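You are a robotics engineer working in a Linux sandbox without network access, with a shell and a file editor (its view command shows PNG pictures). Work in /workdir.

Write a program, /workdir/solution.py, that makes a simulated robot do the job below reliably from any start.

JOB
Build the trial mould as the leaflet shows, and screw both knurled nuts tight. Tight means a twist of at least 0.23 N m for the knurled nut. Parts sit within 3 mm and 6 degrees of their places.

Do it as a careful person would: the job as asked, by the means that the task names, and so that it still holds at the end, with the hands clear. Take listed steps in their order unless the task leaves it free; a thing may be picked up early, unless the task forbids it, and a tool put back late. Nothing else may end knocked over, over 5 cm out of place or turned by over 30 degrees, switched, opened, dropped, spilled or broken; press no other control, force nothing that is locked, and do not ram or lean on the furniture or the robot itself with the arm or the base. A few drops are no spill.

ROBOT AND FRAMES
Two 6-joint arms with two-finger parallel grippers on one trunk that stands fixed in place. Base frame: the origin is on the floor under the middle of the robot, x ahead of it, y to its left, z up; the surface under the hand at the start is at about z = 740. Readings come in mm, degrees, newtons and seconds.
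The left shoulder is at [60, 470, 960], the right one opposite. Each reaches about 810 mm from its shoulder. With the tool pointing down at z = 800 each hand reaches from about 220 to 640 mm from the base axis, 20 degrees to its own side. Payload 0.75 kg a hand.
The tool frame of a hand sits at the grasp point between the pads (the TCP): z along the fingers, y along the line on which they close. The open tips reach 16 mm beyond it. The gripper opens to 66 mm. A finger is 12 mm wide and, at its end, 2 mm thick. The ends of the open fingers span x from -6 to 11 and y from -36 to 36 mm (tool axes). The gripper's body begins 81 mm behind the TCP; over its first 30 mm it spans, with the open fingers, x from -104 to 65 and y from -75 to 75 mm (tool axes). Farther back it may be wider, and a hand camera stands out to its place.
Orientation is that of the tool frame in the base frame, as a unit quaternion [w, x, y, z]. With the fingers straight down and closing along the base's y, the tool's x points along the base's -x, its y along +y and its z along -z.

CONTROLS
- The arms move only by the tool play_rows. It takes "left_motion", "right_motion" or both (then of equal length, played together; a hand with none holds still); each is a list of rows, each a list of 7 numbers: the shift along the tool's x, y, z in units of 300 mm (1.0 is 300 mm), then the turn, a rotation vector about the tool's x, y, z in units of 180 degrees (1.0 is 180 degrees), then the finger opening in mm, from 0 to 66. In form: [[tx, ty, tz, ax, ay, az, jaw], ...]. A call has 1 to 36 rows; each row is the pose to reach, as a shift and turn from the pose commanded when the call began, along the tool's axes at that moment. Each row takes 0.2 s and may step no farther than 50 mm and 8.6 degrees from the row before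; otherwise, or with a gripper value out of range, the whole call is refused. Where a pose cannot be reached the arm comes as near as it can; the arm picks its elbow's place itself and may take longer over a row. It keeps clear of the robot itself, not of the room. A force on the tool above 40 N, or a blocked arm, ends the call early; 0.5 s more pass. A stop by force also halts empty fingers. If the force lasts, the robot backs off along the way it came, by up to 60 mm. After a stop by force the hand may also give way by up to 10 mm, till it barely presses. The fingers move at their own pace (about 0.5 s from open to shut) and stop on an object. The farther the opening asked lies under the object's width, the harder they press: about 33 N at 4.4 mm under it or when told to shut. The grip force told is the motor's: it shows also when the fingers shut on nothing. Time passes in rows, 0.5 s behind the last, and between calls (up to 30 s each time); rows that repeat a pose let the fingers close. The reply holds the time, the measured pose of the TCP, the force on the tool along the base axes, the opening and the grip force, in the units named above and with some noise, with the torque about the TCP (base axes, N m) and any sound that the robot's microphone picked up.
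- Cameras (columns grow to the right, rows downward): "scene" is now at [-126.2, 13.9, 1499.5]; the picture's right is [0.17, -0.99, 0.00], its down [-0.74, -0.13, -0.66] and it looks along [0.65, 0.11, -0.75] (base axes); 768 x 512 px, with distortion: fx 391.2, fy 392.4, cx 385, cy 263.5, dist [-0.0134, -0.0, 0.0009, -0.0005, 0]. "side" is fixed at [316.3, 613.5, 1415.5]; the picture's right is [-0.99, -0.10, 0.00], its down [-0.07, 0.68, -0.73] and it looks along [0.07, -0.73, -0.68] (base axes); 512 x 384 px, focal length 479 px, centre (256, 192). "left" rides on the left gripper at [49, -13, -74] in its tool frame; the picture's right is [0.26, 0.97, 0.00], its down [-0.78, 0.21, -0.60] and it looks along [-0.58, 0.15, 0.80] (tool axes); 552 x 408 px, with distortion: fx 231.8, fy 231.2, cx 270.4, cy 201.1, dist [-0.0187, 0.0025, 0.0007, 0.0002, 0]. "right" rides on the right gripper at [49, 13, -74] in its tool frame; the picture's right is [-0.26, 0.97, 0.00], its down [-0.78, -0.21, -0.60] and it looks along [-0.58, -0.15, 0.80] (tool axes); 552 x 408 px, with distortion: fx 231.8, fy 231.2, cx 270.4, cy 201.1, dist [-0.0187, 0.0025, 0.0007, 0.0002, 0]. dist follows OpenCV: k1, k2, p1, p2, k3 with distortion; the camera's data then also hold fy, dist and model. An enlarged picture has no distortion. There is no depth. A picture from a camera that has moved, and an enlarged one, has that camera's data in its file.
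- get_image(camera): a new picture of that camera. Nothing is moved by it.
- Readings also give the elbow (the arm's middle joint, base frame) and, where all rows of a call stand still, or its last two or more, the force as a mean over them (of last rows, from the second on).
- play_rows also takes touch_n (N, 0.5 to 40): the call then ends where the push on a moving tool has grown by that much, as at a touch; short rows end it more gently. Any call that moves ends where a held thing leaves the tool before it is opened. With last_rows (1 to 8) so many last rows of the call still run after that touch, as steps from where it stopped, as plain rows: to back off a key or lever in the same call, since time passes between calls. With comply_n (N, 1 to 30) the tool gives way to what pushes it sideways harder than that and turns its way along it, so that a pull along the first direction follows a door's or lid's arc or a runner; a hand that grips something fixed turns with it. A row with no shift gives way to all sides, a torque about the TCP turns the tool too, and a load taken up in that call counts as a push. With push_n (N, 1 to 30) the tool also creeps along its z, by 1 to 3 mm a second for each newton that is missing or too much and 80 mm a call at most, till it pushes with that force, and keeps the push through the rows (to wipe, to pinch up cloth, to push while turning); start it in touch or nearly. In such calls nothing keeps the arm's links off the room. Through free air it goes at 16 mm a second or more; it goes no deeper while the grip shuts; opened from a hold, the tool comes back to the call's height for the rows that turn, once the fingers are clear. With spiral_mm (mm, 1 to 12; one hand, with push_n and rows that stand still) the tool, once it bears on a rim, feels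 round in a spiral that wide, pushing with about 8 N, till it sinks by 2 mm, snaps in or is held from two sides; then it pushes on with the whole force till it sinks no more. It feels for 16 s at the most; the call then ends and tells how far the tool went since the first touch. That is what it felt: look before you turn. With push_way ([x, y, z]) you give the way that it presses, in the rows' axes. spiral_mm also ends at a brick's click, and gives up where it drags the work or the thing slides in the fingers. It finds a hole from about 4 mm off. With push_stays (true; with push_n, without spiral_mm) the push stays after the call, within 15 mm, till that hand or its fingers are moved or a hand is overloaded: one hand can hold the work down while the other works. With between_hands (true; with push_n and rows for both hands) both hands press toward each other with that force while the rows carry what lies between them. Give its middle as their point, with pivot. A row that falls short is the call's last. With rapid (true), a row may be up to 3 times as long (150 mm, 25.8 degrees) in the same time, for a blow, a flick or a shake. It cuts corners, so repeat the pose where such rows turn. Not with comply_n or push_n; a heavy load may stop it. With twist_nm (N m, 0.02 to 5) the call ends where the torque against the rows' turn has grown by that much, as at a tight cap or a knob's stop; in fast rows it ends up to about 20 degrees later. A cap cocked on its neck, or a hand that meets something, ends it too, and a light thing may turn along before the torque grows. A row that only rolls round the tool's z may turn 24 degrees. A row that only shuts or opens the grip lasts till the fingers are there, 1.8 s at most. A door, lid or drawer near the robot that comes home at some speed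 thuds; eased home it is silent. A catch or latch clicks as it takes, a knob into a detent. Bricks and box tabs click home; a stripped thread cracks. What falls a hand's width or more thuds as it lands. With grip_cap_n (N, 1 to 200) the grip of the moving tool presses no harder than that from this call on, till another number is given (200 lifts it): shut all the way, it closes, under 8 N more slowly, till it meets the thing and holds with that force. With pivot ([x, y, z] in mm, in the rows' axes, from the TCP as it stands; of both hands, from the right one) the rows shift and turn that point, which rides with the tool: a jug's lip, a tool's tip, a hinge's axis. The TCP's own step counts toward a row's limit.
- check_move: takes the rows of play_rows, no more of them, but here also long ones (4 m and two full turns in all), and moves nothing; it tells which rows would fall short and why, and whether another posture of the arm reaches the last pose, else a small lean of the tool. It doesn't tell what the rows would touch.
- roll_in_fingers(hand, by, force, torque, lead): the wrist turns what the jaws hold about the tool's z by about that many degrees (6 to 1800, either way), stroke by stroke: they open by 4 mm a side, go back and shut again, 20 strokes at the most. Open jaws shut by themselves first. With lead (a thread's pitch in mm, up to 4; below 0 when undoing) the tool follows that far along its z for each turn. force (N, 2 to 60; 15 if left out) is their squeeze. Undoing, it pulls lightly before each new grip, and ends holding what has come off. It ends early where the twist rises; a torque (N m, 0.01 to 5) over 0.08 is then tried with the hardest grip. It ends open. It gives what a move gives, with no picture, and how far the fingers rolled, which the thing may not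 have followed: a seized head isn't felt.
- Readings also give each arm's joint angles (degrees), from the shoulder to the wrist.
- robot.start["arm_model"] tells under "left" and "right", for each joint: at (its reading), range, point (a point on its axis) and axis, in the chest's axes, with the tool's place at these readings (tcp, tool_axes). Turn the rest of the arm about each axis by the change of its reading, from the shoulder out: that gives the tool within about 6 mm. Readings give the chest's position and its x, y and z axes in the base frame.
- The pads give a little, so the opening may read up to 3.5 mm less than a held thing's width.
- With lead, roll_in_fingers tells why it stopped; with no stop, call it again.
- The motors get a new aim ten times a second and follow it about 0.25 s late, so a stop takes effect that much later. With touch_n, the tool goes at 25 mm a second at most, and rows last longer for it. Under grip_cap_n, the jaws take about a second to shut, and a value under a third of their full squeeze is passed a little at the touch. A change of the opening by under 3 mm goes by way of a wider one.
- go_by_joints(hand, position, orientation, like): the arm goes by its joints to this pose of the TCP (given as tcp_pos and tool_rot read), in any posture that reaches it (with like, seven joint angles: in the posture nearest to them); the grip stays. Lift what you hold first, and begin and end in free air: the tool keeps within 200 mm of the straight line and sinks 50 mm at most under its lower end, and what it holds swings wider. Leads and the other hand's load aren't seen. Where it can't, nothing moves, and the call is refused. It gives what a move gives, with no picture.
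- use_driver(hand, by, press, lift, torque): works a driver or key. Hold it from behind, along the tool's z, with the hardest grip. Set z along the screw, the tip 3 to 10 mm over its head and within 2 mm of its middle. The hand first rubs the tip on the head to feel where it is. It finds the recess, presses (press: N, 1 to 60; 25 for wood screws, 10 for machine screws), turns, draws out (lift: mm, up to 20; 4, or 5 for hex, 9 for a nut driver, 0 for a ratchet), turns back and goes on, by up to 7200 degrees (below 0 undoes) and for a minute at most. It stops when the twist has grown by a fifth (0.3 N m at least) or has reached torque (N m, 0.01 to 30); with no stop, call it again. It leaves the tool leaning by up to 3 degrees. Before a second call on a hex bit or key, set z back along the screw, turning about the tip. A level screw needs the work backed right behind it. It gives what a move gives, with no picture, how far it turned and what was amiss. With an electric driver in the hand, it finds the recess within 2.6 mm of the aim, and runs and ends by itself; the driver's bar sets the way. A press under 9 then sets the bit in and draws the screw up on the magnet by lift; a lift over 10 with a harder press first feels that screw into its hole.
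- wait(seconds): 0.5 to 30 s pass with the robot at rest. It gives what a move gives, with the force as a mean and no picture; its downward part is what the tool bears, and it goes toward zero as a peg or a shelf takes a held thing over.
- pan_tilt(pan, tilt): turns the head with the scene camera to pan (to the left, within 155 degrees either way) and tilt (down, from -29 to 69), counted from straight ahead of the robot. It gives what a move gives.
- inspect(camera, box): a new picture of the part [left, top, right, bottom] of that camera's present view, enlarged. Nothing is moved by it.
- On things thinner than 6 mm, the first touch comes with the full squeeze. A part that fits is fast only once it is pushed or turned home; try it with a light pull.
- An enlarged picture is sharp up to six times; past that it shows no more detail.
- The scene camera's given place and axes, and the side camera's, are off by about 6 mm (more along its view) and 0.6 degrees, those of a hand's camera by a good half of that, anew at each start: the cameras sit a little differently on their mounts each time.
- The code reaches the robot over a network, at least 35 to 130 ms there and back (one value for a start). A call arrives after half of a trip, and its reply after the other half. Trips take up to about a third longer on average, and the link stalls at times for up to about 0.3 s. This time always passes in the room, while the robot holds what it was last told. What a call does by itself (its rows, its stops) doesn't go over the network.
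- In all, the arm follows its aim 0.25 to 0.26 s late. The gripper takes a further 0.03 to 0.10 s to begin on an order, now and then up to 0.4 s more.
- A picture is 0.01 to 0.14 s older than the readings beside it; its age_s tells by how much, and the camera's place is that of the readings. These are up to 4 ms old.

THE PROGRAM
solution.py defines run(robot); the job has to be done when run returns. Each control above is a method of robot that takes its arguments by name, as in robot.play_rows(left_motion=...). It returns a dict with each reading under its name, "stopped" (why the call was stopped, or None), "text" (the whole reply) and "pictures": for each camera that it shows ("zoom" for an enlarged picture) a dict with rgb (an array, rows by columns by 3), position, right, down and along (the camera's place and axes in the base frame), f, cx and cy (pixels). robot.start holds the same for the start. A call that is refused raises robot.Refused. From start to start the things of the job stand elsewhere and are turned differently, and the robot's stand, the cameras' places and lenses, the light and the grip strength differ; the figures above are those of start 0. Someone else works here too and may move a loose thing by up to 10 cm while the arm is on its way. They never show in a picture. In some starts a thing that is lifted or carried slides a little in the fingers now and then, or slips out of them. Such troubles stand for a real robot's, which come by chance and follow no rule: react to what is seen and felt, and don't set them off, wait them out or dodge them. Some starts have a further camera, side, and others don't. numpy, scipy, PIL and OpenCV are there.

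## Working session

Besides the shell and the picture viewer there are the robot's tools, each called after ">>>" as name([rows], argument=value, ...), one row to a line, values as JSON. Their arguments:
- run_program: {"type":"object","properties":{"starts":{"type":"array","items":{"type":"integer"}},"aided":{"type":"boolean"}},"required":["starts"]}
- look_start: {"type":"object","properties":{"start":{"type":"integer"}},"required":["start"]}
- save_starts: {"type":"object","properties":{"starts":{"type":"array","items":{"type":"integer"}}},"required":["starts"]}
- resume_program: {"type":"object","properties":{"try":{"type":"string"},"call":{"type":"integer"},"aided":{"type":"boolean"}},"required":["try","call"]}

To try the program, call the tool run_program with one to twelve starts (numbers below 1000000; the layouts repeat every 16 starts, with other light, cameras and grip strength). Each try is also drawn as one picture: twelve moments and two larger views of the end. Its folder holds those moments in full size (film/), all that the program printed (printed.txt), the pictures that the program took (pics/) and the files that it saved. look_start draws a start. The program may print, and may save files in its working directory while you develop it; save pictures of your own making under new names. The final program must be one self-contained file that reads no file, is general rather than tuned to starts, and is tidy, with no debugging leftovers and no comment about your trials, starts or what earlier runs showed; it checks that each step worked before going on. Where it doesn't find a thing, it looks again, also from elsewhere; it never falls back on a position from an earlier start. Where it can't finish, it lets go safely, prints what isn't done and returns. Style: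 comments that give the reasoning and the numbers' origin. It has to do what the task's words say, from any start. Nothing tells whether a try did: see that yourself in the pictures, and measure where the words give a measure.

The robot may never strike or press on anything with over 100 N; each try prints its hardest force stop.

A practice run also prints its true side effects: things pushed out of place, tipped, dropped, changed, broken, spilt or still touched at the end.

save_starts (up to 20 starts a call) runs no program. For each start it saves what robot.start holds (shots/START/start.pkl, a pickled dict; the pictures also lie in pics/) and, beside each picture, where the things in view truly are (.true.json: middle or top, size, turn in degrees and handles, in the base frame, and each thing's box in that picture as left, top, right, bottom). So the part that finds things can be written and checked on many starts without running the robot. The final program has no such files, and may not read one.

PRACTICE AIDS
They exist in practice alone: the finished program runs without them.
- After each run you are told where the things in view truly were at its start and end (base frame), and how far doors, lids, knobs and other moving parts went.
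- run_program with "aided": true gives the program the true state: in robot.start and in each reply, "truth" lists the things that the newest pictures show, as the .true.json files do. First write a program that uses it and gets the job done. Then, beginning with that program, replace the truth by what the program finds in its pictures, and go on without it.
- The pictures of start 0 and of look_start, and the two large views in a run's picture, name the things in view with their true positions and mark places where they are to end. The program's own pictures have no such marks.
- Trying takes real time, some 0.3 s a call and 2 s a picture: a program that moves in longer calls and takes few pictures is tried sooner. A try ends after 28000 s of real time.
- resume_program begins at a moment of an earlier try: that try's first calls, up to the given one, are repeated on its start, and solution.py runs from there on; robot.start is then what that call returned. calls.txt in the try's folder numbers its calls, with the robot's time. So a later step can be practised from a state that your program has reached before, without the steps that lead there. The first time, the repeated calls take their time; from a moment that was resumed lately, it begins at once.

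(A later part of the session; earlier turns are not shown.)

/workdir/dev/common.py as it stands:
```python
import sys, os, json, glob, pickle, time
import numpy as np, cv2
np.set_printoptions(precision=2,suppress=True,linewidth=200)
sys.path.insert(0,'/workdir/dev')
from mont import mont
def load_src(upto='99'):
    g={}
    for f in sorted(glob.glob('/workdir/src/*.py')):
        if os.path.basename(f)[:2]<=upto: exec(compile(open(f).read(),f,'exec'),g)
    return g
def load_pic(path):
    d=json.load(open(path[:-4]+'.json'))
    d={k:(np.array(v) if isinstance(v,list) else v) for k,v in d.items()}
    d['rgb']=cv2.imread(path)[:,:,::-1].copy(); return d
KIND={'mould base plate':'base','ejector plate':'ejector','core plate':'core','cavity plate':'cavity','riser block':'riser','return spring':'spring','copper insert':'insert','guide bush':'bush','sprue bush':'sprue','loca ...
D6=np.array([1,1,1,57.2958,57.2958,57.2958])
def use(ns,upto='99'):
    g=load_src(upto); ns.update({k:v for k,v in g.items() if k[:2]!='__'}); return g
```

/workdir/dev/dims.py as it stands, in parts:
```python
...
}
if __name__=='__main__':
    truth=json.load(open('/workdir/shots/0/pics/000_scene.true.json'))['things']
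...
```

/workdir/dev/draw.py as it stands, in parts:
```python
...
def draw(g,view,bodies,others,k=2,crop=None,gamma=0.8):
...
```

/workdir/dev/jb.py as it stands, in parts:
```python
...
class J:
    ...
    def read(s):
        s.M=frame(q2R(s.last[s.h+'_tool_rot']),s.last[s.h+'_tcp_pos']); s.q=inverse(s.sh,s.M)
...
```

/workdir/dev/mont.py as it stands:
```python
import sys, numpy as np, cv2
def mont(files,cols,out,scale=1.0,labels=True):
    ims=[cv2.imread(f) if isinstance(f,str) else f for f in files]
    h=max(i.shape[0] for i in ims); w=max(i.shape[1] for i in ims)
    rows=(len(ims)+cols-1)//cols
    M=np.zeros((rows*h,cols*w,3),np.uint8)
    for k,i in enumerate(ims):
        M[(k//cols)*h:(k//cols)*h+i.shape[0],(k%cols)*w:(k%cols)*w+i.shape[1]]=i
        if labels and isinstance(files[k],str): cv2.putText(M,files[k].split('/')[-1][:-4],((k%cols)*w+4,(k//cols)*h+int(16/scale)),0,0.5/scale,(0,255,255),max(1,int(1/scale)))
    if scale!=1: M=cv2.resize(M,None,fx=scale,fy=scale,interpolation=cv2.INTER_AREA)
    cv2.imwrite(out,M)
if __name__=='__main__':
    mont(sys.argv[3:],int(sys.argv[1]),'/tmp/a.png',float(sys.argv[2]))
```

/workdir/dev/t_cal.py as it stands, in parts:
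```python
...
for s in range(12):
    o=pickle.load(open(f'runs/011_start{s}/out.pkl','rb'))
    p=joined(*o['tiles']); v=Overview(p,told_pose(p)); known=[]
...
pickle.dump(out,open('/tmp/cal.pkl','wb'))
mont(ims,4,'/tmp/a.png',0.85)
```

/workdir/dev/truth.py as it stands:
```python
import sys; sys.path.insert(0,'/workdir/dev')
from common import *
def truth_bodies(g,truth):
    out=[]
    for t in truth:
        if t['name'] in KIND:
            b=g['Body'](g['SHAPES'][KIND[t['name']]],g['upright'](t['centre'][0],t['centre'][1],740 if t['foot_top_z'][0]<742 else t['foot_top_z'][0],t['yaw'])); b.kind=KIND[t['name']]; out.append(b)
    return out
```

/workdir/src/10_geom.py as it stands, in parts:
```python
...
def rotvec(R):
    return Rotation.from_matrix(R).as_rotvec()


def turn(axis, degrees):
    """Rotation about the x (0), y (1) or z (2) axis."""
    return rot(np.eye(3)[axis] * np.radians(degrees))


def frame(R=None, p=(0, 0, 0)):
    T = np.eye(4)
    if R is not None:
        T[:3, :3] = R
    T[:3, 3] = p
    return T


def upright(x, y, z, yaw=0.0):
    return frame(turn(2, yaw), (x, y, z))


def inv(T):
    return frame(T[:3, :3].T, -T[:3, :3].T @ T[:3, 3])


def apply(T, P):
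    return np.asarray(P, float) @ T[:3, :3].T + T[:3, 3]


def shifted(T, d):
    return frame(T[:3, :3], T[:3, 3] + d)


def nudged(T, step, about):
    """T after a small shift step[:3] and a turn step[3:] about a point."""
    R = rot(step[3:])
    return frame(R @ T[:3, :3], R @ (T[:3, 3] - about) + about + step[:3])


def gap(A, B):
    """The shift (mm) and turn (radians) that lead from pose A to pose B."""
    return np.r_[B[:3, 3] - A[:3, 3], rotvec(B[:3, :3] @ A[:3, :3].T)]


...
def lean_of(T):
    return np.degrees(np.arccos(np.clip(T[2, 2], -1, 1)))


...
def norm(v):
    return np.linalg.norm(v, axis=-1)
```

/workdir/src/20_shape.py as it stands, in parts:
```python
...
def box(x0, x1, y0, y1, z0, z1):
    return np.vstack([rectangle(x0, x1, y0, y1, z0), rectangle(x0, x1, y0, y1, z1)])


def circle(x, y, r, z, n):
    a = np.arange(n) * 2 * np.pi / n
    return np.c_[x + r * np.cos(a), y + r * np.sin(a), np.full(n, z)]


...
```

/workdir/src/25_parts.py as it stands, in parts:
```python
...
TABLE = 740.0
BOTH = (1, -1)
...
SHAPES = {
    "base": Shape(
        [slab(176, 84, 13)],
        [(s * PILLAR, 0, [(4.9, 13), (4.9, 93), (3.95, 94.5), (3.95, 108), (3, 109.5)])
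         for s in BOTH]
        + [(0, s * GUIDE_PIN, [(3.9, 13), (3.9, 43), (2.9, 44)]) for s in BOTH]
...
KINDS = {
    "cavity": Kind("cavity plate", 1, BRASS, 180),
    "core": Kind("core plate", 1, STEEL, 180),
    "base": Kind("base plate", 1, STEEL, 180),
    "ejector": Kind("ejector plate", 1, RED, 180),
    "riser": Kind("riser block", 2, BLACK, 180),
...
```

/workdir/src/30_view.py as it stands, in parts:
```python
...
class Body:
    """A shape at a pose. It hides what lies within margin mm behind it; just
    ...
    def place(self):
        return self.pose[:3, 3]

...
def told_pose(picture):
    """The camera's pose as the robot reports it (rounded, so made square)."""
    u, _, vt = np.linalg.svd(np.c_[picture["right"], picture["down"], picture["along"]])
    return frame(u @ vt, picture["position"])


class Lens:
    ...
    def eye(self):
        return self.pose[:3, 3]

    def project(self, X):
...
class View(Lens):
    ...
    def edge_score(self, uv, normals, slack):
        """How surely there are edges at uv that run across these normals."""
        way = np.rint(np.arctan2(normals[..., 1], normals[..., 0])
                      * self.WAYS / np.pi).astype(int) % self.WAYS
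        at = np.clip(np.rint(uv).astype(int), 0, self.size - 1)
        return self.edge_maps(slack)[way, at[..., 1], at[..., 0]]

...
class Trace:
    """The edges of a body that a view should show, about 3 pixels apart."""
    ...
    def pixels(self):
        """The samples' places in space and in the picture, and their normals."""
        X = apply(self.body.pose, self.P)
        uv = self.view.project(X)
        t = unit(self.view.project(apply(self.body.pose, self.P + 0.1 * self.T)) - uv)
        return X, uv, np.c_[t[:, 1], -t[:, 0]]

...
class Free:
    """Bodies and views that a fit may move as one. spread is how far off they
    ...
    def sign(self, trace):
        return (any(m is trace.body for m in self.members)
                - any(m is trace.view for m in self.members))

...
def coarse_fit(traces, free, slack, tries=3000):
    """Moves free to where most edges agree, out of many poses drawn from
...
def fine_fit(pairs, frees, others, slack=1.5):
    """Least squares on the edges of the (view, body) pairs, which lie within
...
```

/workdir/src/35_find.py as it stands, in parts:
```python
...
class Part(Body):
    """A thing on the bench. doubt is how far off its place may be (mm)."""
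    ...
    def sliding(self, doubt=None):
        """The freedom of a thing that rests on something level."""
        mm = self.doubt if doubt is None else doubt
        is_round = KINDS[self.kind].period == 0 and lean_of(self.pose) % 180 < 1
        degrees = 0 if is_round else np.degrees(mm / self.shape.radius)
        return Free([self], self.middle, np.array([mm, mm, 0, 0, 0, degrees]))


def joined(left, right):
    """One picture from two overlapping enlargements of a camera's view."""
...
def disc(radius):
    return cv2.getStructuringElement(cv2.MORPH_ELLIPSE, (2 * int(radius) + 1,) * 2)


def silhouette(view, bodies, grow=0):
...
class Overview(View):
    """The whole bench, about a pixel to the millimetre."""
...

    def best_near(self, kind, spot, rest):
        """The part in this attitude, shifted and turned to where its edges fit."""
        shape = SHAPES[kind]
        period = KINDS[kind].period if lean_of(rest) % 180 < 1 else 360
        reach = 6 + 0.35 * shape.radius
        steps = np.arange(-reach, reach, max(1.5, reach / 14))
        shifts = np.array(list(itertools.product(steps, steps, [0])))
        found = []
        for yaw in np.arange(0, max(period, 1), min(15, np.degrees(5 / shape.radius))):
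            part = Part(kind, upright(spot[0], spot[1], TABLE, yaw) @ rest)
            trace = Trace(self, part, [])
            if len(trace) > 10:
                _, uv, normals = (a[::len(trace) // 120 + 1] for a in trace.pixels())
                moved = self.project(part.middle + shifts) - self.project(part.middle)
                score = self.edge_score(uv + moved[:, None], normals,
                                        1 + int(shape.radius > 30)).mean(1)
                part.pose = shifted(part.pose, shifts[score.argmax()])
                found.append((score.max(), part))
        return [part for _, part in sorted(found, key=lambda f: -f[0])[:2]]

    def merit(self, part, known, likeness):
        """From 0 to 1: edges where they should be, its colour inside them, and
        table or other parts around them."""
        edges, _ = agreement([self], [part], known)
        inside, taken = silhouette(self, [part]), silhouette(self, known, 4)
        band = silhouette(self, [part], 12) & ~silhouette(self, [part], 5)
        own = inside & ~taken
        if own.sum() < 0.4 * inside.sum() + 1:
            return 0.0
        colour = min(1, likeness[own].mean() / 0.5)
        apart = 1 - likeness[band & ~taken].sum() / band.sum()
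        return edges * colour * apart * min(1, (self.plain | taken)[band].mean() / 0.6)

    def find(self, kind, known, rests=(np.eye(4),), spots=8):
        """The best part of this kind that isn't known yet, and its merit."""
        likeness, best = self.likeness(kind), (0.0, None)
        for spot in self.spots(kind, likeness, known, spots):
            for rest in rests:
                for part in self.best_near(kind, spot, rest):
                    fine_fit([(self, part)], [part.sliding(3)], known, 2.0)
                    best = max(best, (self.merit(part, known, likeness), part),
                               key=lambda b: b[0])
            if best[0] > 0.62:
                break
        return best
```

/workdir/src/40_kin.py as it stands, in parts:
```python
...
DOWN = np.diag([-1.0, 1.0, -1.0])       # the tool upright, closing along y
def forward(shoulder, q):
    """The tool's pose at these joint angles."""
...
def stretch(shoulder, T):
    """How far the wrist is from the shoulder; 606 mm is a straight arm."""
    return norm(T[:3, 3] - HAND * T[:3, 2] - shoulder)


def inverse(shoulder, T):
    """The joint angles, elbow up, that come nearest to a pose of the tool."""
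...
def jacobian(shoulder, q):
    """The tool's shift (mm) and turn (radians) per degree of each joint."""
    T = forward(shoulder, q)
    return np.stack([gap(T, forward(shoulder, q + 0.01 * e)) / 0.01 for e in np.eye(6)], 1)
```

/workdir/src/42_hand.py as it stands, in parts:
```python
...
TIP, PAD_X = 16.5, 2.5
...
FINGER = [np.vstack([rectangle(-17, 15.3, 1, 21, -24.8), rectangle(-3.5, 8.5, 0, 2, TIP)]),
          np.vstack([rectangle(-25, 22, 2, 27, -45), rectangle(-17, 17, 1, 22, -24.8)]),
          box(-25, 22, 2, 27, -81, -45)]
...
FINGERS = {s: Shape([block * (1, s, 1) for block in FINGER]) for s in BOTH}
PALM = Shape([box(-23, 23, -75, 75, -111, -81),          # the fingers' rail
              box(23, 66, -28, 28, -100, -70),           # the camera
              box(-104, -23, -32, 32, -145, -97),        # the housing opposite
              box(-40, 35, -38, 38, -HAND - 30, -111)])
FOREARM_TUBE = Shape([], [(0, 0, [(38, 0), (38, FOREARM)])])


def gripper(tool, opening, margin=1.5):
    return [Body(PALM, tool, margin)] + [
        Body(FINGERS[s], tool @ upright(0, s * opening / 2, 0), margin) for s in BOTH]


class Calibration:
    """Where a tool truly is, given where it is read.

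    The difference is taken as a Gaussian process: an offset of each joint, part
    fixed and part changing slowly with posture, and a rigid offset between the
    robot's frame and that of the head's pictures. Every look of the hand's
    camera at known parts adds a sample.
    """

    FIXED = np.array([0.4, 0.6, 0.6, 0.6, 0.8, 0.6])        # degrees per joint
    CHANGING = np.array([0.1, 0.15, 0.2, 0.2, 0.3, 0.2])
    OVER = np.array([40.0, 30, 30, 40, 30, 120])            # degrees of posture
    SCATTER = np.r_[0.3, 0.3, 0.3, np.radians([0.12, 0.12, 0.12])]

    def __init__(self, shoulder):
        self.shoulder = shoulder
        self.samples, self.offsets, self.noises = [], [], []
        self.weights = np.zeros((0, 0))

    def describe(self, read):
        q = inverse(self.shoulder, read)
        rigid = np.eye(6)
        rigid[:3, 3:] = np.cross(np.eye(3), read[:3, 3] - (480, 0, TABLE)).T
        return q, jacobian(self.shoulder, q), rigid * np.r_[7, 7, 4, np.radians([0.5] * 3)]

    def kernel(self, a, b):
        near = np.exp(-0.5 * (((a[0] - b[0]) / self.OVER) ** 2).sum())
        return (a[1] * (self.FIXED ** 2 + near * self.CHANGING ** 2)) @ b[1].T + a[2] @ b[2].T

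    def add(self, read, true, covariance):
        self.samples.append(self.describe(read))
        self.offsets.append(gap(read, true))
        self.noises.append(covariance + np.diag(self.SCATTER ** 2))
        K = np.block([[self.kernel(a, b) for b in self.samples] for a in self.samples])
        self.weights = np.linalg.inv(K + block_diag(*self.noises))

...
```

View /workdir/start0/pics/000_scene.png

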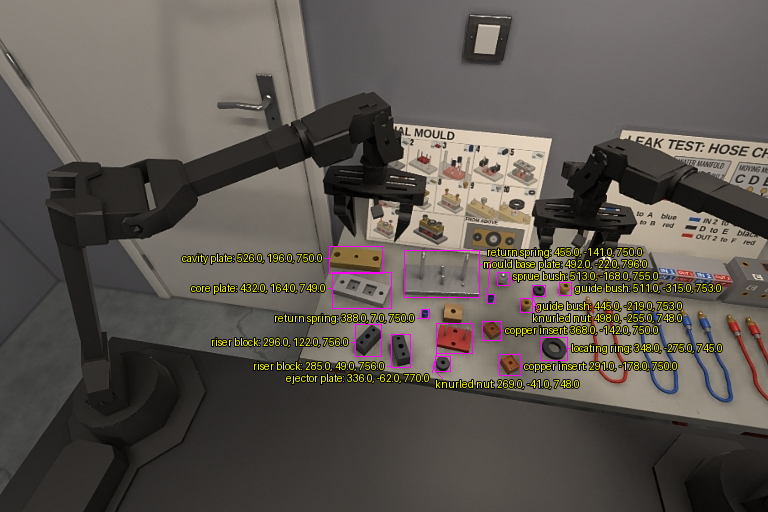

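```bash
cd /workdir; python - <<'E'
import re
s=open('src/35_find.py').read()
old=s[s.index("    def best_near("):s.index("    def merit(")]
new='''    def best_near(self, kind, spot, rest, known):
        """The part in this attitude, shifted and turned to where its edges fit."""
        shape = SHAPES[kind]
        period = KINDS[kind].period if lean_of(rest) % 180 < 1 else 360
        reach = 6 + 0.6 * shape.radius
        steps = np.arange(-reach, reach, max(1.5, reach / 20))
        shifts = np.array(list(itertools.product(steps, steps, [0])))
        found = []
        for yaw in np.arange(0, max(period, 1), min(15, np.degrees(5 / shape.radius))):
            part = Part(kind, upright(spot[0], spot[1], TABLE, yaw) @ rest)
            trace = Trace(self, part, [])
            if len(trace) > 10:
                _, uv, normals = (a[::len(trace) // 120 + 1] for a in trace.pixels())
                moved = self.project(part.middle + shifts) - self.project(part.middle)
                score = self.edge_score(uv + moved[:, None], normals,
                                        1 + int(shape.radius > 30)).mean(1)
                part.pose = shifted(part.pose, shifts[score.argmax()])
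                found.append((score.max(), part))
        best = [part for _, part in sorted(found, key=lambda f: -f[0])[:2]]
        for part in best:
            # A long part's long edges fit wherever it is along them.
            if shape.radius > 30:
                coarse_fit([Trace(self, part, [])], part.sliding(0.1 * shape.radius), 1, 1500)
            fine_fit([(self, part)], [part.sliding(3)], known, 2.0)
        return best

'''
s=s.replace(old,new)
s=s.replace('''                for part in self.best_near(kind, spot, rest):
                    fine_fit([(self, part)], [part.sliding(3)], known, 2.0)
''','''                for part in self.best_near(kind, spot, rest, known):
''')
open('src/35_find.py','w').write(s)
E
cat > dev/t_find.py <<'E'
import sys; sys.path.insert(0,'/workdir/dev')
from common import *
from truth import *
g=use(globals(),'45'); from draw import draw
ims=[]
for d in sys.argv[1:]:
    o=pickle.load(open(d+'/out.pkl','rb')); t0=time.time()
    p=joined(*o['tiles']); v=Overview(p,told_pose(p)); known=[]; B=truth_bodies(g,o['truth']); M=[]
    for k,K in KINDS.items():
        for i in range(K.count):
            m,part=v.find(k,known)
            if part is None: print(k,'NONE'); continue
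            known.append(part); M.append(m)
    t1=time.time()
    f=Free([v],v.eye,np.array([6,6,8,.5,.5,.5]))
    for it in range(2): fine_fit([(v,b) for b in known],[f]+[b.sliding(15) for b in known],known,1.0)
    K=[q for q in known if q.kind!='block']
    Q=np.array([min([b for b in B if b.kind==q.kind],key=lambda b:norm(q.place-b.place)).place[:2] for q in K]); P=np.array([q.place[:2] for q in K])
    X=np.c_[Q-Q.mean(0),np.ones(len(Q))]; w=np.ones(len(Q))
    for it in range(5):
        A=np.linalg.lstsq(X*w[:,None],(P-Q)*w[:,None],rcond=None)[0]; r=norm(P-Q-X@A); w=1/(1+r)
    print(d[-7:],'%.1fs'%(t1-t0),' '.join('%s%.2f'%(q.kind[:2],m) for q,m in zip(known,M)),[(q.kind,round(e,1)) for q,e in zip(K,r) if e>2])
    im=draw(g,v,known,known,1); ims.append(im)
mont(ims[:6],2,'/tmp/a.png',0.7)
E
(python dev/t_find.py runs/011_start[0-7] > /tmp/o1 & python dev/t_find.py runs/011_start[89] runs/011_start1[01] runs/012_start* >/tmp/o2; wait); cat /tmp/o1 /tmp/o2
```

```text
_start0 7.8s ca0.90 co0.81 ba0.63 ej0.84 ri0.85 ri0.72 ri0.86 bl0.80 in0.73 in0.82 nu0.85 nu0.78 bu0.88 bu0.89 sp0.79 sp0.83 sp0.68 [('base', np.float64(2.0))]
_start1 13.4s ca0.91 co0.74 ba0.53 ej0.84 ri0.79 ri0.87 ri0.83 bl0.88 in0.69 in0.80 nu0.84 nu0.86 bu0.80 bu0.86 sp0.78 sp0.86 sp0.57 []
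_start2 16.5s ca0.92 co0.82 ba0.62 ej0.85 ri0.84 ri0.80 ri0.83 bl0.84 in0.64 in0.81 nu0.84 nu0.85 bu0.90 bu0.79 sp0.81 sp0.84 sp0.52 [('base', np.float64(2.3))]
_start3 12.8s ca0.82 co0.84 ba0.54 ej0.79 ri0.83 ri0.85 ri0.88 bl0.83 in0.74 in0.78 nu0.83 nu0.83 bu0.90 bu0.90 sp0.78 sp0.81 sp0.47 []
_start4 9.7s ca0.91 co0.86 ba0.64 ej0.84 ri0.80 ri0.86 ri0.81 bl0.89 in0.87 in0.85 nu0.87 nu0.84 bu0.88 bu0.88 sp0.77 sp0.75 sp0.66 []
_start5 15.3s ca0.79 co0.76 ba0.53 ej0.79 ri0.75 ri0.81 ri0.73 bl0.86 in0.67 in0.66 nu0.79 nu0.86 bu0.86 bu0.87 sp0.72 sp0.78 sp0.71 [('base', np.float64(2.4))]
_start6 17.0s ca0.85 co0.82 ba0.52 ej0.78 ri0.79 ri0.65 ri0.86 bl0.82 in0.75 in0.70 nu0.83 nu0.73 bu0.85 bu0.78 sp0.74 sp0.76 sp0.74 []
_start7 17.1s ca0.86 co0.81 ba0.61 ej0.82 ri0.84 ri0.84 ri0.83 bl0.87 in0.71 in0.82 nu0.82 nu0.72 bu0.89 bu0.89 sp0.77 sp0.81 sp0.68 [('base', np.float64(2.8))]
_start8 18.0s ca0.84 co0.69 ba0.52 ej0.79 ri0.81 ri0.91 ri0.87 bl0.81 in0.72 in0.79 nu0.81 nu0.81 bu0.83 bu0.83 sp0.80 sp0.81 sp0.51 [('base', np.float64(2.0))]
_start9 13.8s ca0.79 co0.70 ba0.44 ej0.75 ri0.78 ri0.73 ri0.84 bl0.81 in0.73 in0.71 nu0.77 nu0.80 bu0.87 bu0.86 sp0.76 sp0.81 sp0.49 []
start10 23.8s ca0.79 co0.61 ba0.55 ej0.73 ri0.78 ri0.82 ri0.86 bl0.76 in0.72 in0.80 nu0.83 nu0.84 bu0.80 bu0.86 sp0.77 sp0.84 sp0.53 [('base', np.float64(2.5))]
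start11 13.7s ca0.89 co0.81 ba0.62 ej0.85 ri0.80 ri0.84 ri0.84 bl0.82 in0.84 in0.75 nu0.76 nu0.77 bu0.81 bu0.87 sp0.81 sp0.79 sp0.67 [('base', np.float64(2.0))]
start12 20.2s ca0.86 co0.69 ba0.54 ej0.83 ri0.84 ri0.81 ri0.71 bl0.82 in0.67 in0.71 nu0.80 nu0.83 bu0.86 bu0.84 sp0.75 sp0.87 sp0.50 []
start13 18.2s ca0.90 co0.84 ba0.59 ej0.80 ri0.86 ri0.84 ri0.83 bl0.85 in0.65 in0.75 nu0.86 nu0.83 bu0.88 bu0.87 sp0.78 sp0.75 sp0.59 []
start14 14.5s ca0.91 co0.83 ba0.59 ej0.79 ri0.81 ri0.86 ri0.80 bl0.85 in0.83 in0.72 nu0.86 nu0.84 bu0.88 bu0.85 sp0.80 sp0.83 sp0.72 [('base', np.float64(2.2))]
start15 20.8s ca0.89 co0.80 ba0.62 ej0.83 ri0.83 ri0.79 ri0.82 bl0.89 in0.75 in0.82 nu0.84 nu0.79 bu0.88 bu0.80 sp0.77 sp0.79 sp0.68 []
```

```bash
cd /workdir; cat > dev/layouts.py <<'E'
import sys; sys.path.insert(0,'/workdir/dev')
from common import *
def rundir(s): return '/workdir/runs/01%d_start%d'%(1 if s<12 else 2,s)
def top(g,bodies,extra=(),k=0.6):
    im=np.full((int(620*k),int(1000*k),3),255,np.uint8)
    px=lambda P:np.rint(np.c_[(500-np.atleast_2d(P)[:,1])*k,(780-np.atleast_2d(P)[:,0])*k]).astype(np.int32)
    for s in(1,-1):
        for r in(545,): cv2.circle(im,tuple(int(v) for v in px(np.array([60,s*470]))[0]),int(r*k),(200,200,200),1)
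    col={'cavity':(0,170,210),'core':(130,130,130),'base':(180,150,150),'ejector':(0,0,220),'riser':(0,0,0),'ring':(60,60,60),'block':(120,180,220),'insert':(40,100,200),'nut':(0,90,0),'bush':(0,190,230),'spring':(220,60,0),'sprue':(200,0,200)}
    for b in bodies:
        for c in b.shape.solids: cv2.polylines(im,[cv2.convexHull(px(g['apply'](b.pose,c)))],True,col[b.kind],1)
    return im,px
if __name__=='__main__':
    from truth import *
    g=use(globals(),'45'); ims=[]
    for s in range(16):
        o=pickle.load(open(rundir(s)+'/out.pkl','rb')); B=truth_bodies(g,o['truth'])
        im,px=top(g,B,k=0.48); cv2.putText(im,str(s),(5,20),0,0.6,(0,0,0),1); ims.append(im)
    mont(ims,4,'/tmp/b.png')
E
python dev/layouts.py
```

```text
(no output)
```

View /tmp/b.png

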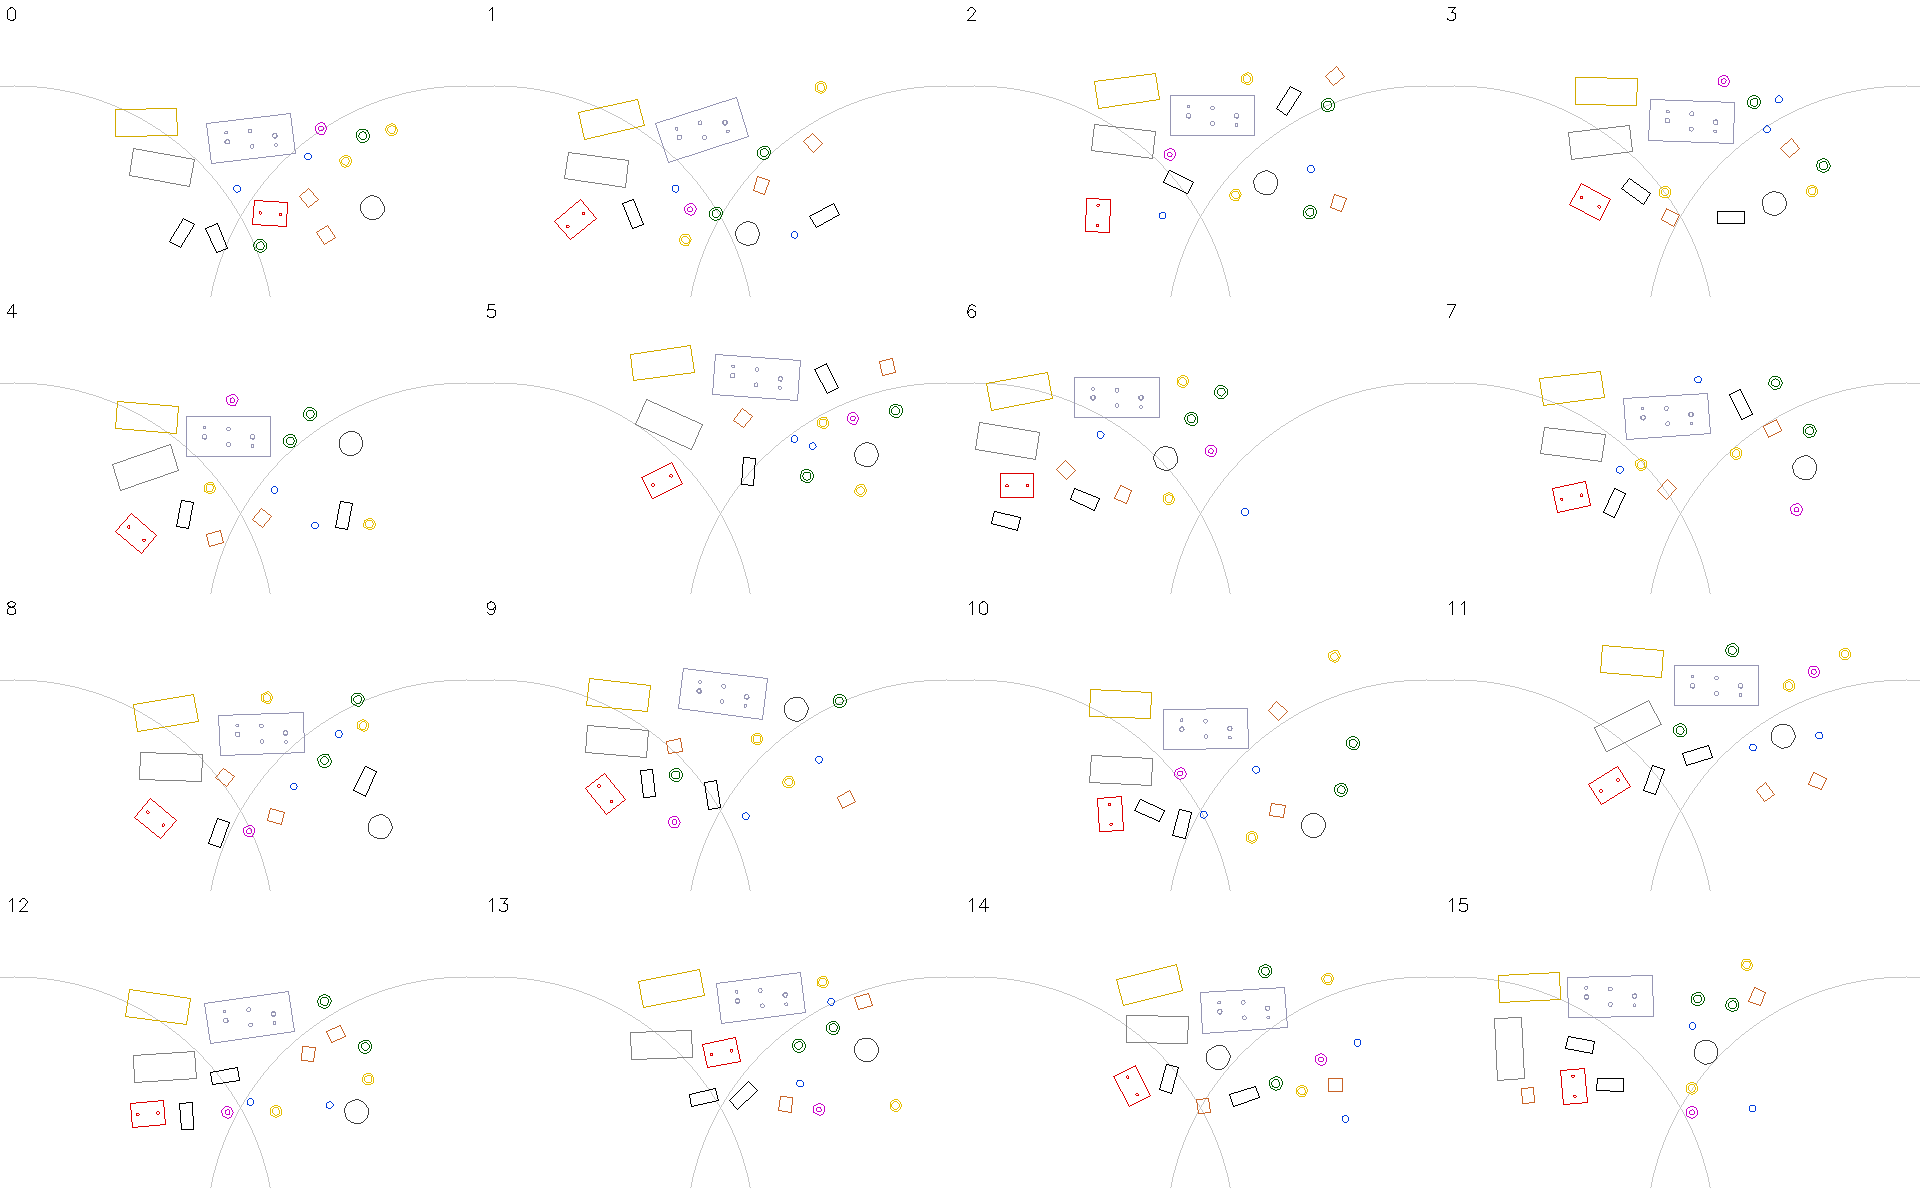

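```bash
cd /workdir; cp src/50_arm.py dev/old_joints.py; python - <<'E'
s=open('src/42_hand.py').read()
s=s[:s.index("FOREARM_TUBE")]+'''

def gripper(tool, opening, margin=1.5):
    """The two fingers and, last, the palm."""
    return [Body(FINGERS[s], tool @ upright(0, s * opening / 2, 0), margin)
            for s in BOTH] + [Body(PALM, tool, margin)]


def skin(blocks, step):
    """Points about step mm apart on the faces of these blocks."""
    points = []
    for c in blocks:
        u, v, w = np.meshgrid(*[np.linspace(0, 1, int(norm(c[k] - c[0]) / step) + 2)
                                for k in (1, 3, 4)])
        outer = (u % 1 == 0) | (v % 1 == 0) | (w % 1 == 0)
        u, v, w = u[outer], v[outer], w[outer]
        ring = np.c_[(1 - u) * (1 - v), u * (1 - v), u * v, (1 - u) * v]
        points.append(np.c_[ring * (1 - w[:, None]), ring * w[:, None]] @ c)
    return np.vstack(points)


FINGER_SKIN, PALM_SKIN = skin(FINGER, 5), skin(PALM.solids, 7)


def gripper_skin(opening):
    finger = FINGER_SKIN + (0, opening / 2, 0)
    return np.vstack([finger, finger * (1, -1, 1), PALM_SKIN])


def tool_at(point, yaw, tilt):
    """The tool's pose that has its pads, 4 mm behind the tips, straight over a
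    point and the tips' lowest corner level with it. The fingers close along
    the y axis turned by yaw, and are tilted about that line."""
    R = turn(2, yaw) @ turn(1, tilt) @ DOWN
    pad = R @ (PAD_X, 0, TIP - 4)
    lowest = min((R @ (PAD_X + s * 6, 0, TIP))[2] for s in BOTH)
    return frame(R, point - np.r_[pad[:2], lowest])


class Calibration:
    """Where a tool truly is, given where it is read.

    The difference is taken as a Gaussian process: an offset of each joint, part
    fixed, part changing slowly with posture and part growing with the load, and
    a rigid offset between the robot's frame and that of the head's pictures.
    Every look of the hand's camera at known parts adds a sample.
    """

    FIXED = np.array([1.2, 1.0, 1.0, 2.5, 4.0, 2.0])        # degrees per joint
    CHANGING = np.array([0.12, 0.3, 0.24, 0.2, 0.4, 0.16])
    OVER = np.array([60.0, 45, 45, 60, 45, 180])            # degrees of posture
    PER_NEWTON = np.array([0.01, 0.06, 0.06, 0.04, 0.06, 0.01])
    RIGID = np.r_[6, 6, 1, np.radians([0.35, 0.35, 0.3])]
    IN_TOOL = np.r_[0.6, 0.6, 0.6, np.radians([0.15, 0.15, 0.15])]
    SCATTER = np.diag(np.r_[0.3, 0.3, 0.3, np.radians([0.12, 0.12, 0.12])] ** 2)
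    KEPT = 40                                               # samples

    def __init__(self, shoulder):
        self.shoulder = shoulder
        self.load = 0.0
        self.samples, self.offsets, self.noises = [], [], []
        self.weights, self.residual = np.zeros((0, 0)), np.zeros(6)
        # The joints' offsets turn the tool by degrees, but shift it by no more
        # than some 6 mm in the middle of the bench.
        J = jacobian(shoulder, inverse(shoulder, frame(DOWN, (500, shoulder[1] / 8, 850))))[:3]
        self.fixed = np.linalg.cholesky(np.linalg.inv(np.diag(self.FIXED ** -2) + J.T @ J / 36))

    def describe(self, read):
        """The posture, and the offset's basis: its steady and changing parts."""
        q = inverse(self.shoulder, read)
        J = jacobian(self.shoulder, q)
        rigid = np.eye(6)
        rigid[:3, 3:] = np.cross(np.eye(3), read[:3, 3] - (480, 0, TABLE)).T
        return q, np.hstack([J @ self.fixed, J * self.PER_NEWTON * self.load, rigid * self.RIGID,
                             np.kron(np.eye(2), read[:3, :3]) * self.IN_TOOL]), J * self.CHANGING

    def kernel(self, a, b):
        near = np.exp(-0.5 * (((a[0] - b[0]) / self.OVER) ** 2).sum())
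        return a[1] @ b[1].T + near * a[2] @ b[2].T

    def add(self, read, true, covariance):
        for kept, new in ((self.samples, self.describe(read)), (self.offsets, gap(read, true)),
                          (self.noises, covariance + self.SCATTER)):
            kept[:] = kept[1 - self.KEPT:] + [new]
        K = np.block([[self.kernel(a, b) for b in self.samples] for a in self.samples])
        self.weights = np.linalg.inv(K + block_diag(*self.noises))
        # The moves that follow a look count on exactly what it saw.
        self.residual = gap(read, true) - self.offset(read)[0]

    def offset(self, read):
        """The expected offset at this reading, and its covariance."""
        here = self.describe(read)
        k = np.hstack([np.zeros((6, 0))] + [self.kernel(here, s) for s in self.samples])
        gain = k @ self.weights
        return gain @ np.ravel(self.offsets), self.kernel(here, here) - gain @ k.T + self.SCATTER

    def true(self, read):
        return nudged(read, self.offset(read)[0] + self.residual, read[:3, 3])

    def reading(self, true):
        """The reading at which the tool is truly at this pose."""
        read = true
        for _ in range(3):
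            read = nudged(true, -self.offset(read)[0] - self.residual, true[:3, 3])
        return read
'''
open('src/42_hand.py','w').write(s)
s=open('src/10_geom.py').read()
s=s.replace('''def nudged(''','''def raised(T, mm):
    return shifted(T, (0, 0, mm))


def nudged(''')
open('src/10_geom.py','w').write(s)
E
cat > src/50_arm.py <<'E'


# --------------------------------------------------------------------------
# Moving an arm
# --------------------------------------------------------------------------

class Trouble(Exception):
    """A step didn't work out; the text says what was seen."""


class Arm:
    """Brings a tool to true poses, and knows what it holds.

    A soft joint rests at its command plus a sag, and lags by a band of friction
    against the way it last moved. Every command is corrected by both, and the
    sag, which changes with posture and load, is learnt from each miss.
    """

    # Degrees per joint, measured at a reach of 500 mm.
    SAG = np.array([0, 1.25, 0.6, 0, 0, 0])
    BAND = np.array([0.3, 0.8, 0.4, 0.1, 0.1, 0.38])
    STILL = np.array([0.03, 0.04, 0.06, 0.06, 0.08, 0.2])   # 0.3 mm: no move at all
    STRETCH = 575           # the robot stops short at about 594

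    def __init__(self, robot, hand):
        self.robot, self.hand = robot, hand
        self.shoulder = (np.array(robot.start["arm_model"][hand]["point"][1])
                         + robot.start["chest position"])
        self.side = np.sign(self.shoulder[1])
        self.calibration = Calibration(self.shoulder)
        self.sag, self.jaw = self.SAG.copy(), 66.0
        self.held = self.grip = None    # the part, and its pose in the tool's frame
        self.take(robot.start)
        self.mount = inv(self.read) @ told_pose(robot.start["pictures"][hand])
        self.lose_step()

    def take(self, reply):
        w, x, y, z = reply[self.hand + "_tool_rot"]
        self.read = frame(Rotation.from_quat([x, y, z, w]).as_matrix(),
                          reply[self.hand + "_tcp_pos"])
        self.q = inverse(self.shoulder, self.read)
        self.width = reply[self.hand + "_gripper_width"]
        self.reply = reply

    @property
    def tool(self):
        return self.calibration.true(self.read)

    def joints(self, T):
        return inverse(self.shoulder, self.calibration.reading(T))

    def distance(self, P):
        """How far points are from the shoulder, seen from above."""
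        return norm(np.asarray(P)[..., :2] - self.shoulder[:2])

    def reaches(self, T):
        if stretch(self.shoulder, T) > self.STRETCH:
            return False
        # The tool rolls by 175 degrees either way and the wrist bends by 126.
        q = inverse(self.shoulder, T)
        return abs(q[5]) < 155 and 20 < q[4] < 118 and abs(q[3]) < 80

    def skin(self):
        """Points on the gripper and on what it holds, in the tool's frame."""
        if not self.held:
            return gripper_skin(self.jaw)
        shape = self.held.shape
        around = skin([box(*np.c_[shape.low, shape.high].ravel())], 8)
        return np.vstack([gripper_skin(self.width), apply(self.grip, around)])

    def lose_step(self):
        """Rows count from the commanded pose, which is unknown at the start and
        after a stop; it can only be guessed."""
        self.command, self.in_step = forward(self.shoulder, self.q - self.sag), False

    def resync(self):
        """A move by joints to where the arm is, in free air, sets it anew."""
        x, y, z, w = Rotation.from_matrix(self.command[:3, :3]).as_quat()
        try:
            self.take(self.robot.go_by_joints(
                hand=self.hand, position=self.command[:3, 3].tolist(), orientation=[w, x, y, z],
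                like=list(self.reply[self.hand + "_joint angles"])))
            self.in_step = True
        except self.robot.Refused:
            pass

    def send(self, poses, **options):
        """Plays commanded poses as rows."""
        rows, last = [], self.command
        for T in poses:
            step = gap(last, T)
            # A row may step 50 mm and 8.6 degrees.
            n = int(max(norm(step[:3]) / 48, np.degrees(norm(step[3:])) / 8.3)) + 1
            rows += [nudged(last, step * k / n, last[:3, 3]) for k in range(1, n + 1)]
            last = T
        for first in range(0, len(rows), 36):
            batch = [inv(self.command) @ T for T in rows[first:first + 36]]
            motion = [np.r_[T[:3, 3] / 300, rotvec(T[:3, :3]) / np.pi, self.jaw].tolist()
                      for T in batch]
            self.take(self.robot.play_rows(**{self.hand + "_motion": motion}, **options))
            self.command = rows[first + len(batch) - 1]
            if self.reply["stopped"]:
                self.lose_step()
                raise Trouble(f"the {self.hand} arm was stopped: {self.reply['stopped']}")

    def follow(self, path, learn=0.3):
        """Leads the readings along a path of joint angles; this share of the
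        miss at its end is put down to the sag."""
        way, at, commands = np.zeros(6), self.q, []
        for q in path:
            moves = np.abs(q - at) > self.STILL
            way, at = np.where(moves, np.sign(q - at), way), np.where(moves, q, at)
            commands.append(forward(self.shoulder, q - self.sag + way * self.BAND))
        self.send(commands)
        if self.in_step:
            self.sag += learn * np.clip(self.q - path[-1], -3, 3)

    def line(self, start, end, step):
        """Joint angles along a straight line between true poses."""
        start, end = self.calibration.reading(start), self.calibration.reading(end)
        d = gap(start, end)
        n = int(max(norm(d[:3]) / step, np.degrees(norm(d[3:])) / min(8, step))) + 1
        return [inverse(self.shoulder, nudged(start, d * k / n, start[:3, 3]))
                for k in range(1, n + 1)]

    def move(self, T, step=10, learn=0.3):
        self.follow(self.line(self.tool, T, step), learn)

    def settle(self, T, within):
        """Comes down onto a pose from just above, anew until the tool is within
        so many mm of it sideways; every move scatters by some 0.5 mm."""
        for attempt in range(6):
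            # Swing and roll start from one side too, so that friction acts alike.
            aside = np.array([0.3, 0, 0, 0, 0, 0.5])
            top = self.joints(raised(T, 9))
            down = self.line(raised(T, 9), T, 2.4)
            self.follow([top + aside] * 2 + down, 0.5)
            miss = gap(T, self.tool)
            if (np.hypot(norm(miss[:2]), 25 * miss[5]) < within * (1 + 0.15 * attempt)
                    and abs(miss[2]) < 2):
                return

    def set_jaw(self, opening):
        self.jaw = float(np.clip(opening, 0, 66))
        self.send([self.command])
E
cat > src/55_bench.py <<'E'


# --------------------------------------------------------------------------
# A map of the bench, a cell to the millimetre
# --------------------------------------------------------------------------

MAP_CORNER, MAP_SIZE = np.array([100, -700]), np.array([800, 1400])


def cells(P):
    """The map's rows and columns under points."""
    index = np.clip(np.rint(np.asarray(P)[..., :2] - MAP_CORNER), 0, MAP_SIZE - 1).astype(int)
    return index[..., 0], index[..., 1]


def paint(image, corners, value=1):
    """Fills what lies under the hull of these corners."""
    outline = cv2.convexHull(np.column_stack(cells(corners)[::-1]).astype(np.int32))
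    return cv2.fillConvexPoly(image, outline, value)


def footprint(bodies, grow=0):
    mask = np.zeros(MAP_SIZE, np.uint8)
    for body in bodies:
        paint(mask, apply(body.pose, body.shape.corners))
    return grown(mask, grow)


def grown(mask, mm):
    return room_in(mask == 0) <= mm


def room_in(mask):
    """For each cell, how far the nearest one outside the mask is."""
    return cv2.distanceTransform(mask.astype(np.uint8), cv2.DIST_L2, 5)


class Relief:
    """The heights of all that stands on the table. Nothing overhangs in it, so
    a pose that is clear can be reached from straight above."""

    CLEARANCES = (8, 5, 3, 1.5)

    def __init__(self, foreign, bodies):
        heights = np.zeros(MAP_SIZE, np.uint8)
        solids = [apply(b.pose, corners) for b in bodies for corners in b.shape.solids]
        for corners in sorted(solids, key=lambda c: c[:, 2].max()):
            paint(heights, corners, int(np.clip(corners[:, 2].max() - TABLE + 0.5, 1, 255)))
        self.grown = {0: np.maximum(heights, foreign)}

    def depth(self, points, mm):
        """By how much the points would have to rise to clear all by mm."""
        if mm not in self.grown:
            self.grown[mm] = cv2.dilate(self.grown[0], disc(mm + 0.5))
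        heights = self.grown[mm][cells(points)].astype(float)
        return (TABLE + heights + mm * (heights > 0) - points[..., 2]).max()

    def clearance(self, points):
        return next((mm for mm in self.CLEARANCES if self.depth(points, mm) <= 0), 0)


class Bench:
    """The parts, the free table, and the heights of what doesn't belong to the job."""

    def __init__(self):
        self.parts = []
        self.mould = []                 # the base and what has been fitted to it
        self.work_area = np.zeros(MAP_SIZE, bool)
        self.free = self.foreign = None

    def of_kind(self, kind):
        return [part for part in self.parts if part.kind == kind]

    @property
    def loose(self):
        return [part for part in self.parts if part not in self.mould and part.kind != "block"]

    def relief(self, without=()):
        return Relief(self.foreign, [part for part in self.parts if part not in without])

    def chart(self, view):
        """Works out the free table from an overview whose parts are known."""
        x, y = np.indices(MAP_SIZE) + MAP_CORNER[:, None, None]
        uv = view.project(np.dstack([x, y, np.full(x.shape, TABLE)])).astype(np.float32)
        # The edges of a part's shadow, and its reflection, reach 10 pixels out.
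        behind = silhouette(view, self.parts, 10)
        table = cv2.remap((view.bare | behind).astype(np.uint8), uv, None, cv2.INTER_NEAREST)
        # Parts stand on the table, so it surely lies between them.
        between = paint(np.zeros(MAP_SIZE, np.uint8), np.vstack(
            [apply(part.pose, part.shape.corners) for part in self.parts]))
        self.work_area |= grown(between, 30)
        # Specks and the edges of shadows are thinner than any thing there.
        other = cv2.morphologyEx(1 - table, cv2.MORPH_OPEN, disc(3))
        self.free = self.work_area & (other == 0)
        # What is thin lies flat, like the hoses. What is broad and has table in
        # front of it stands up, like the leaflet; the rest is beyond the edge.
        broad = cv2.morphologyEx(other, cv2.MORPH_OPEN, disc(22))
        tall = (broad > 0) & (np.cumsum(table, 0) > 60)
        self.foreign = np.where(tall, 255, 20 * (other > broad)).astype(np.uint8)
E
cat > dev/t_map.py <<'E'
import sys; sys.path.insert(0,'/workdir/dev')
from common import *
from layouts import rundir
g=use(globals(),'55')
def get(s):
    f=f'/tmp/found{s}.pkl'
    o=pickle.load(open(rundir(s)+'/out.pkl','rb')); p=joined(*o['tiles']); v=Overview(p,told_pose(p))
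    if not os.path.exists(f):
        known=[]
        for k,K in KINDS.items():
            for i in range(K.count): known.append(v.find(k,known)[1])
        fr=Free([v],v.eye,np.array([6,6,8,.5,.5,.5]))
        for it in range(2): fine_fit([(v,b) for b in known],[fr]+[b.sliding(15) for b in known],known,1.0)
        pickle.dump((v.pose,[(b.kind,b.pose) for b in known]),open(f,'wb'))
    v.pose,L=pickle.load(open(f,'rb')); b=Bench(); b.parts=[Part(*l) for l in L]; b.mould=b.of_kind('base'); b.chart(v)
    return b,v
def show(b,keep=None):
    H=b.relief().grown[0]; im=np.full(H.shape+(3,),255,np.uint8); im[b.free]=(200,255,200)
    if keep is not None: im[keep]=(255,220,170)
    im[H>0]=np.c_[H[H>0],np.full((H>0).sum(),60),255-H[H>0]]
    for s in(1,-1): cv2.circle(im,(700+s*470,-40),545,(150,150,150),2)
    return im[::-1,::-1][100:720,220:1180].copy()
if __name__=='__main__':
    ims=[]
    for s in map(int,sys.argv[1:]):
        b,v=get(s); im=show(b); cv2.putText(im,str(s),(5,40),0,1.4,(0,0,0),3); ims.append(im)
    mont(ims,4,'/tmp/a.png',0.48)
E
(python dev/t_map.py 0 1 2 3 4 5 6 7 & python dev/t_map.py 8 9 10 11 12 13 14 15; wait); python dev/t_map.py $(seq 0 15)
```

```text
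(no output)
```

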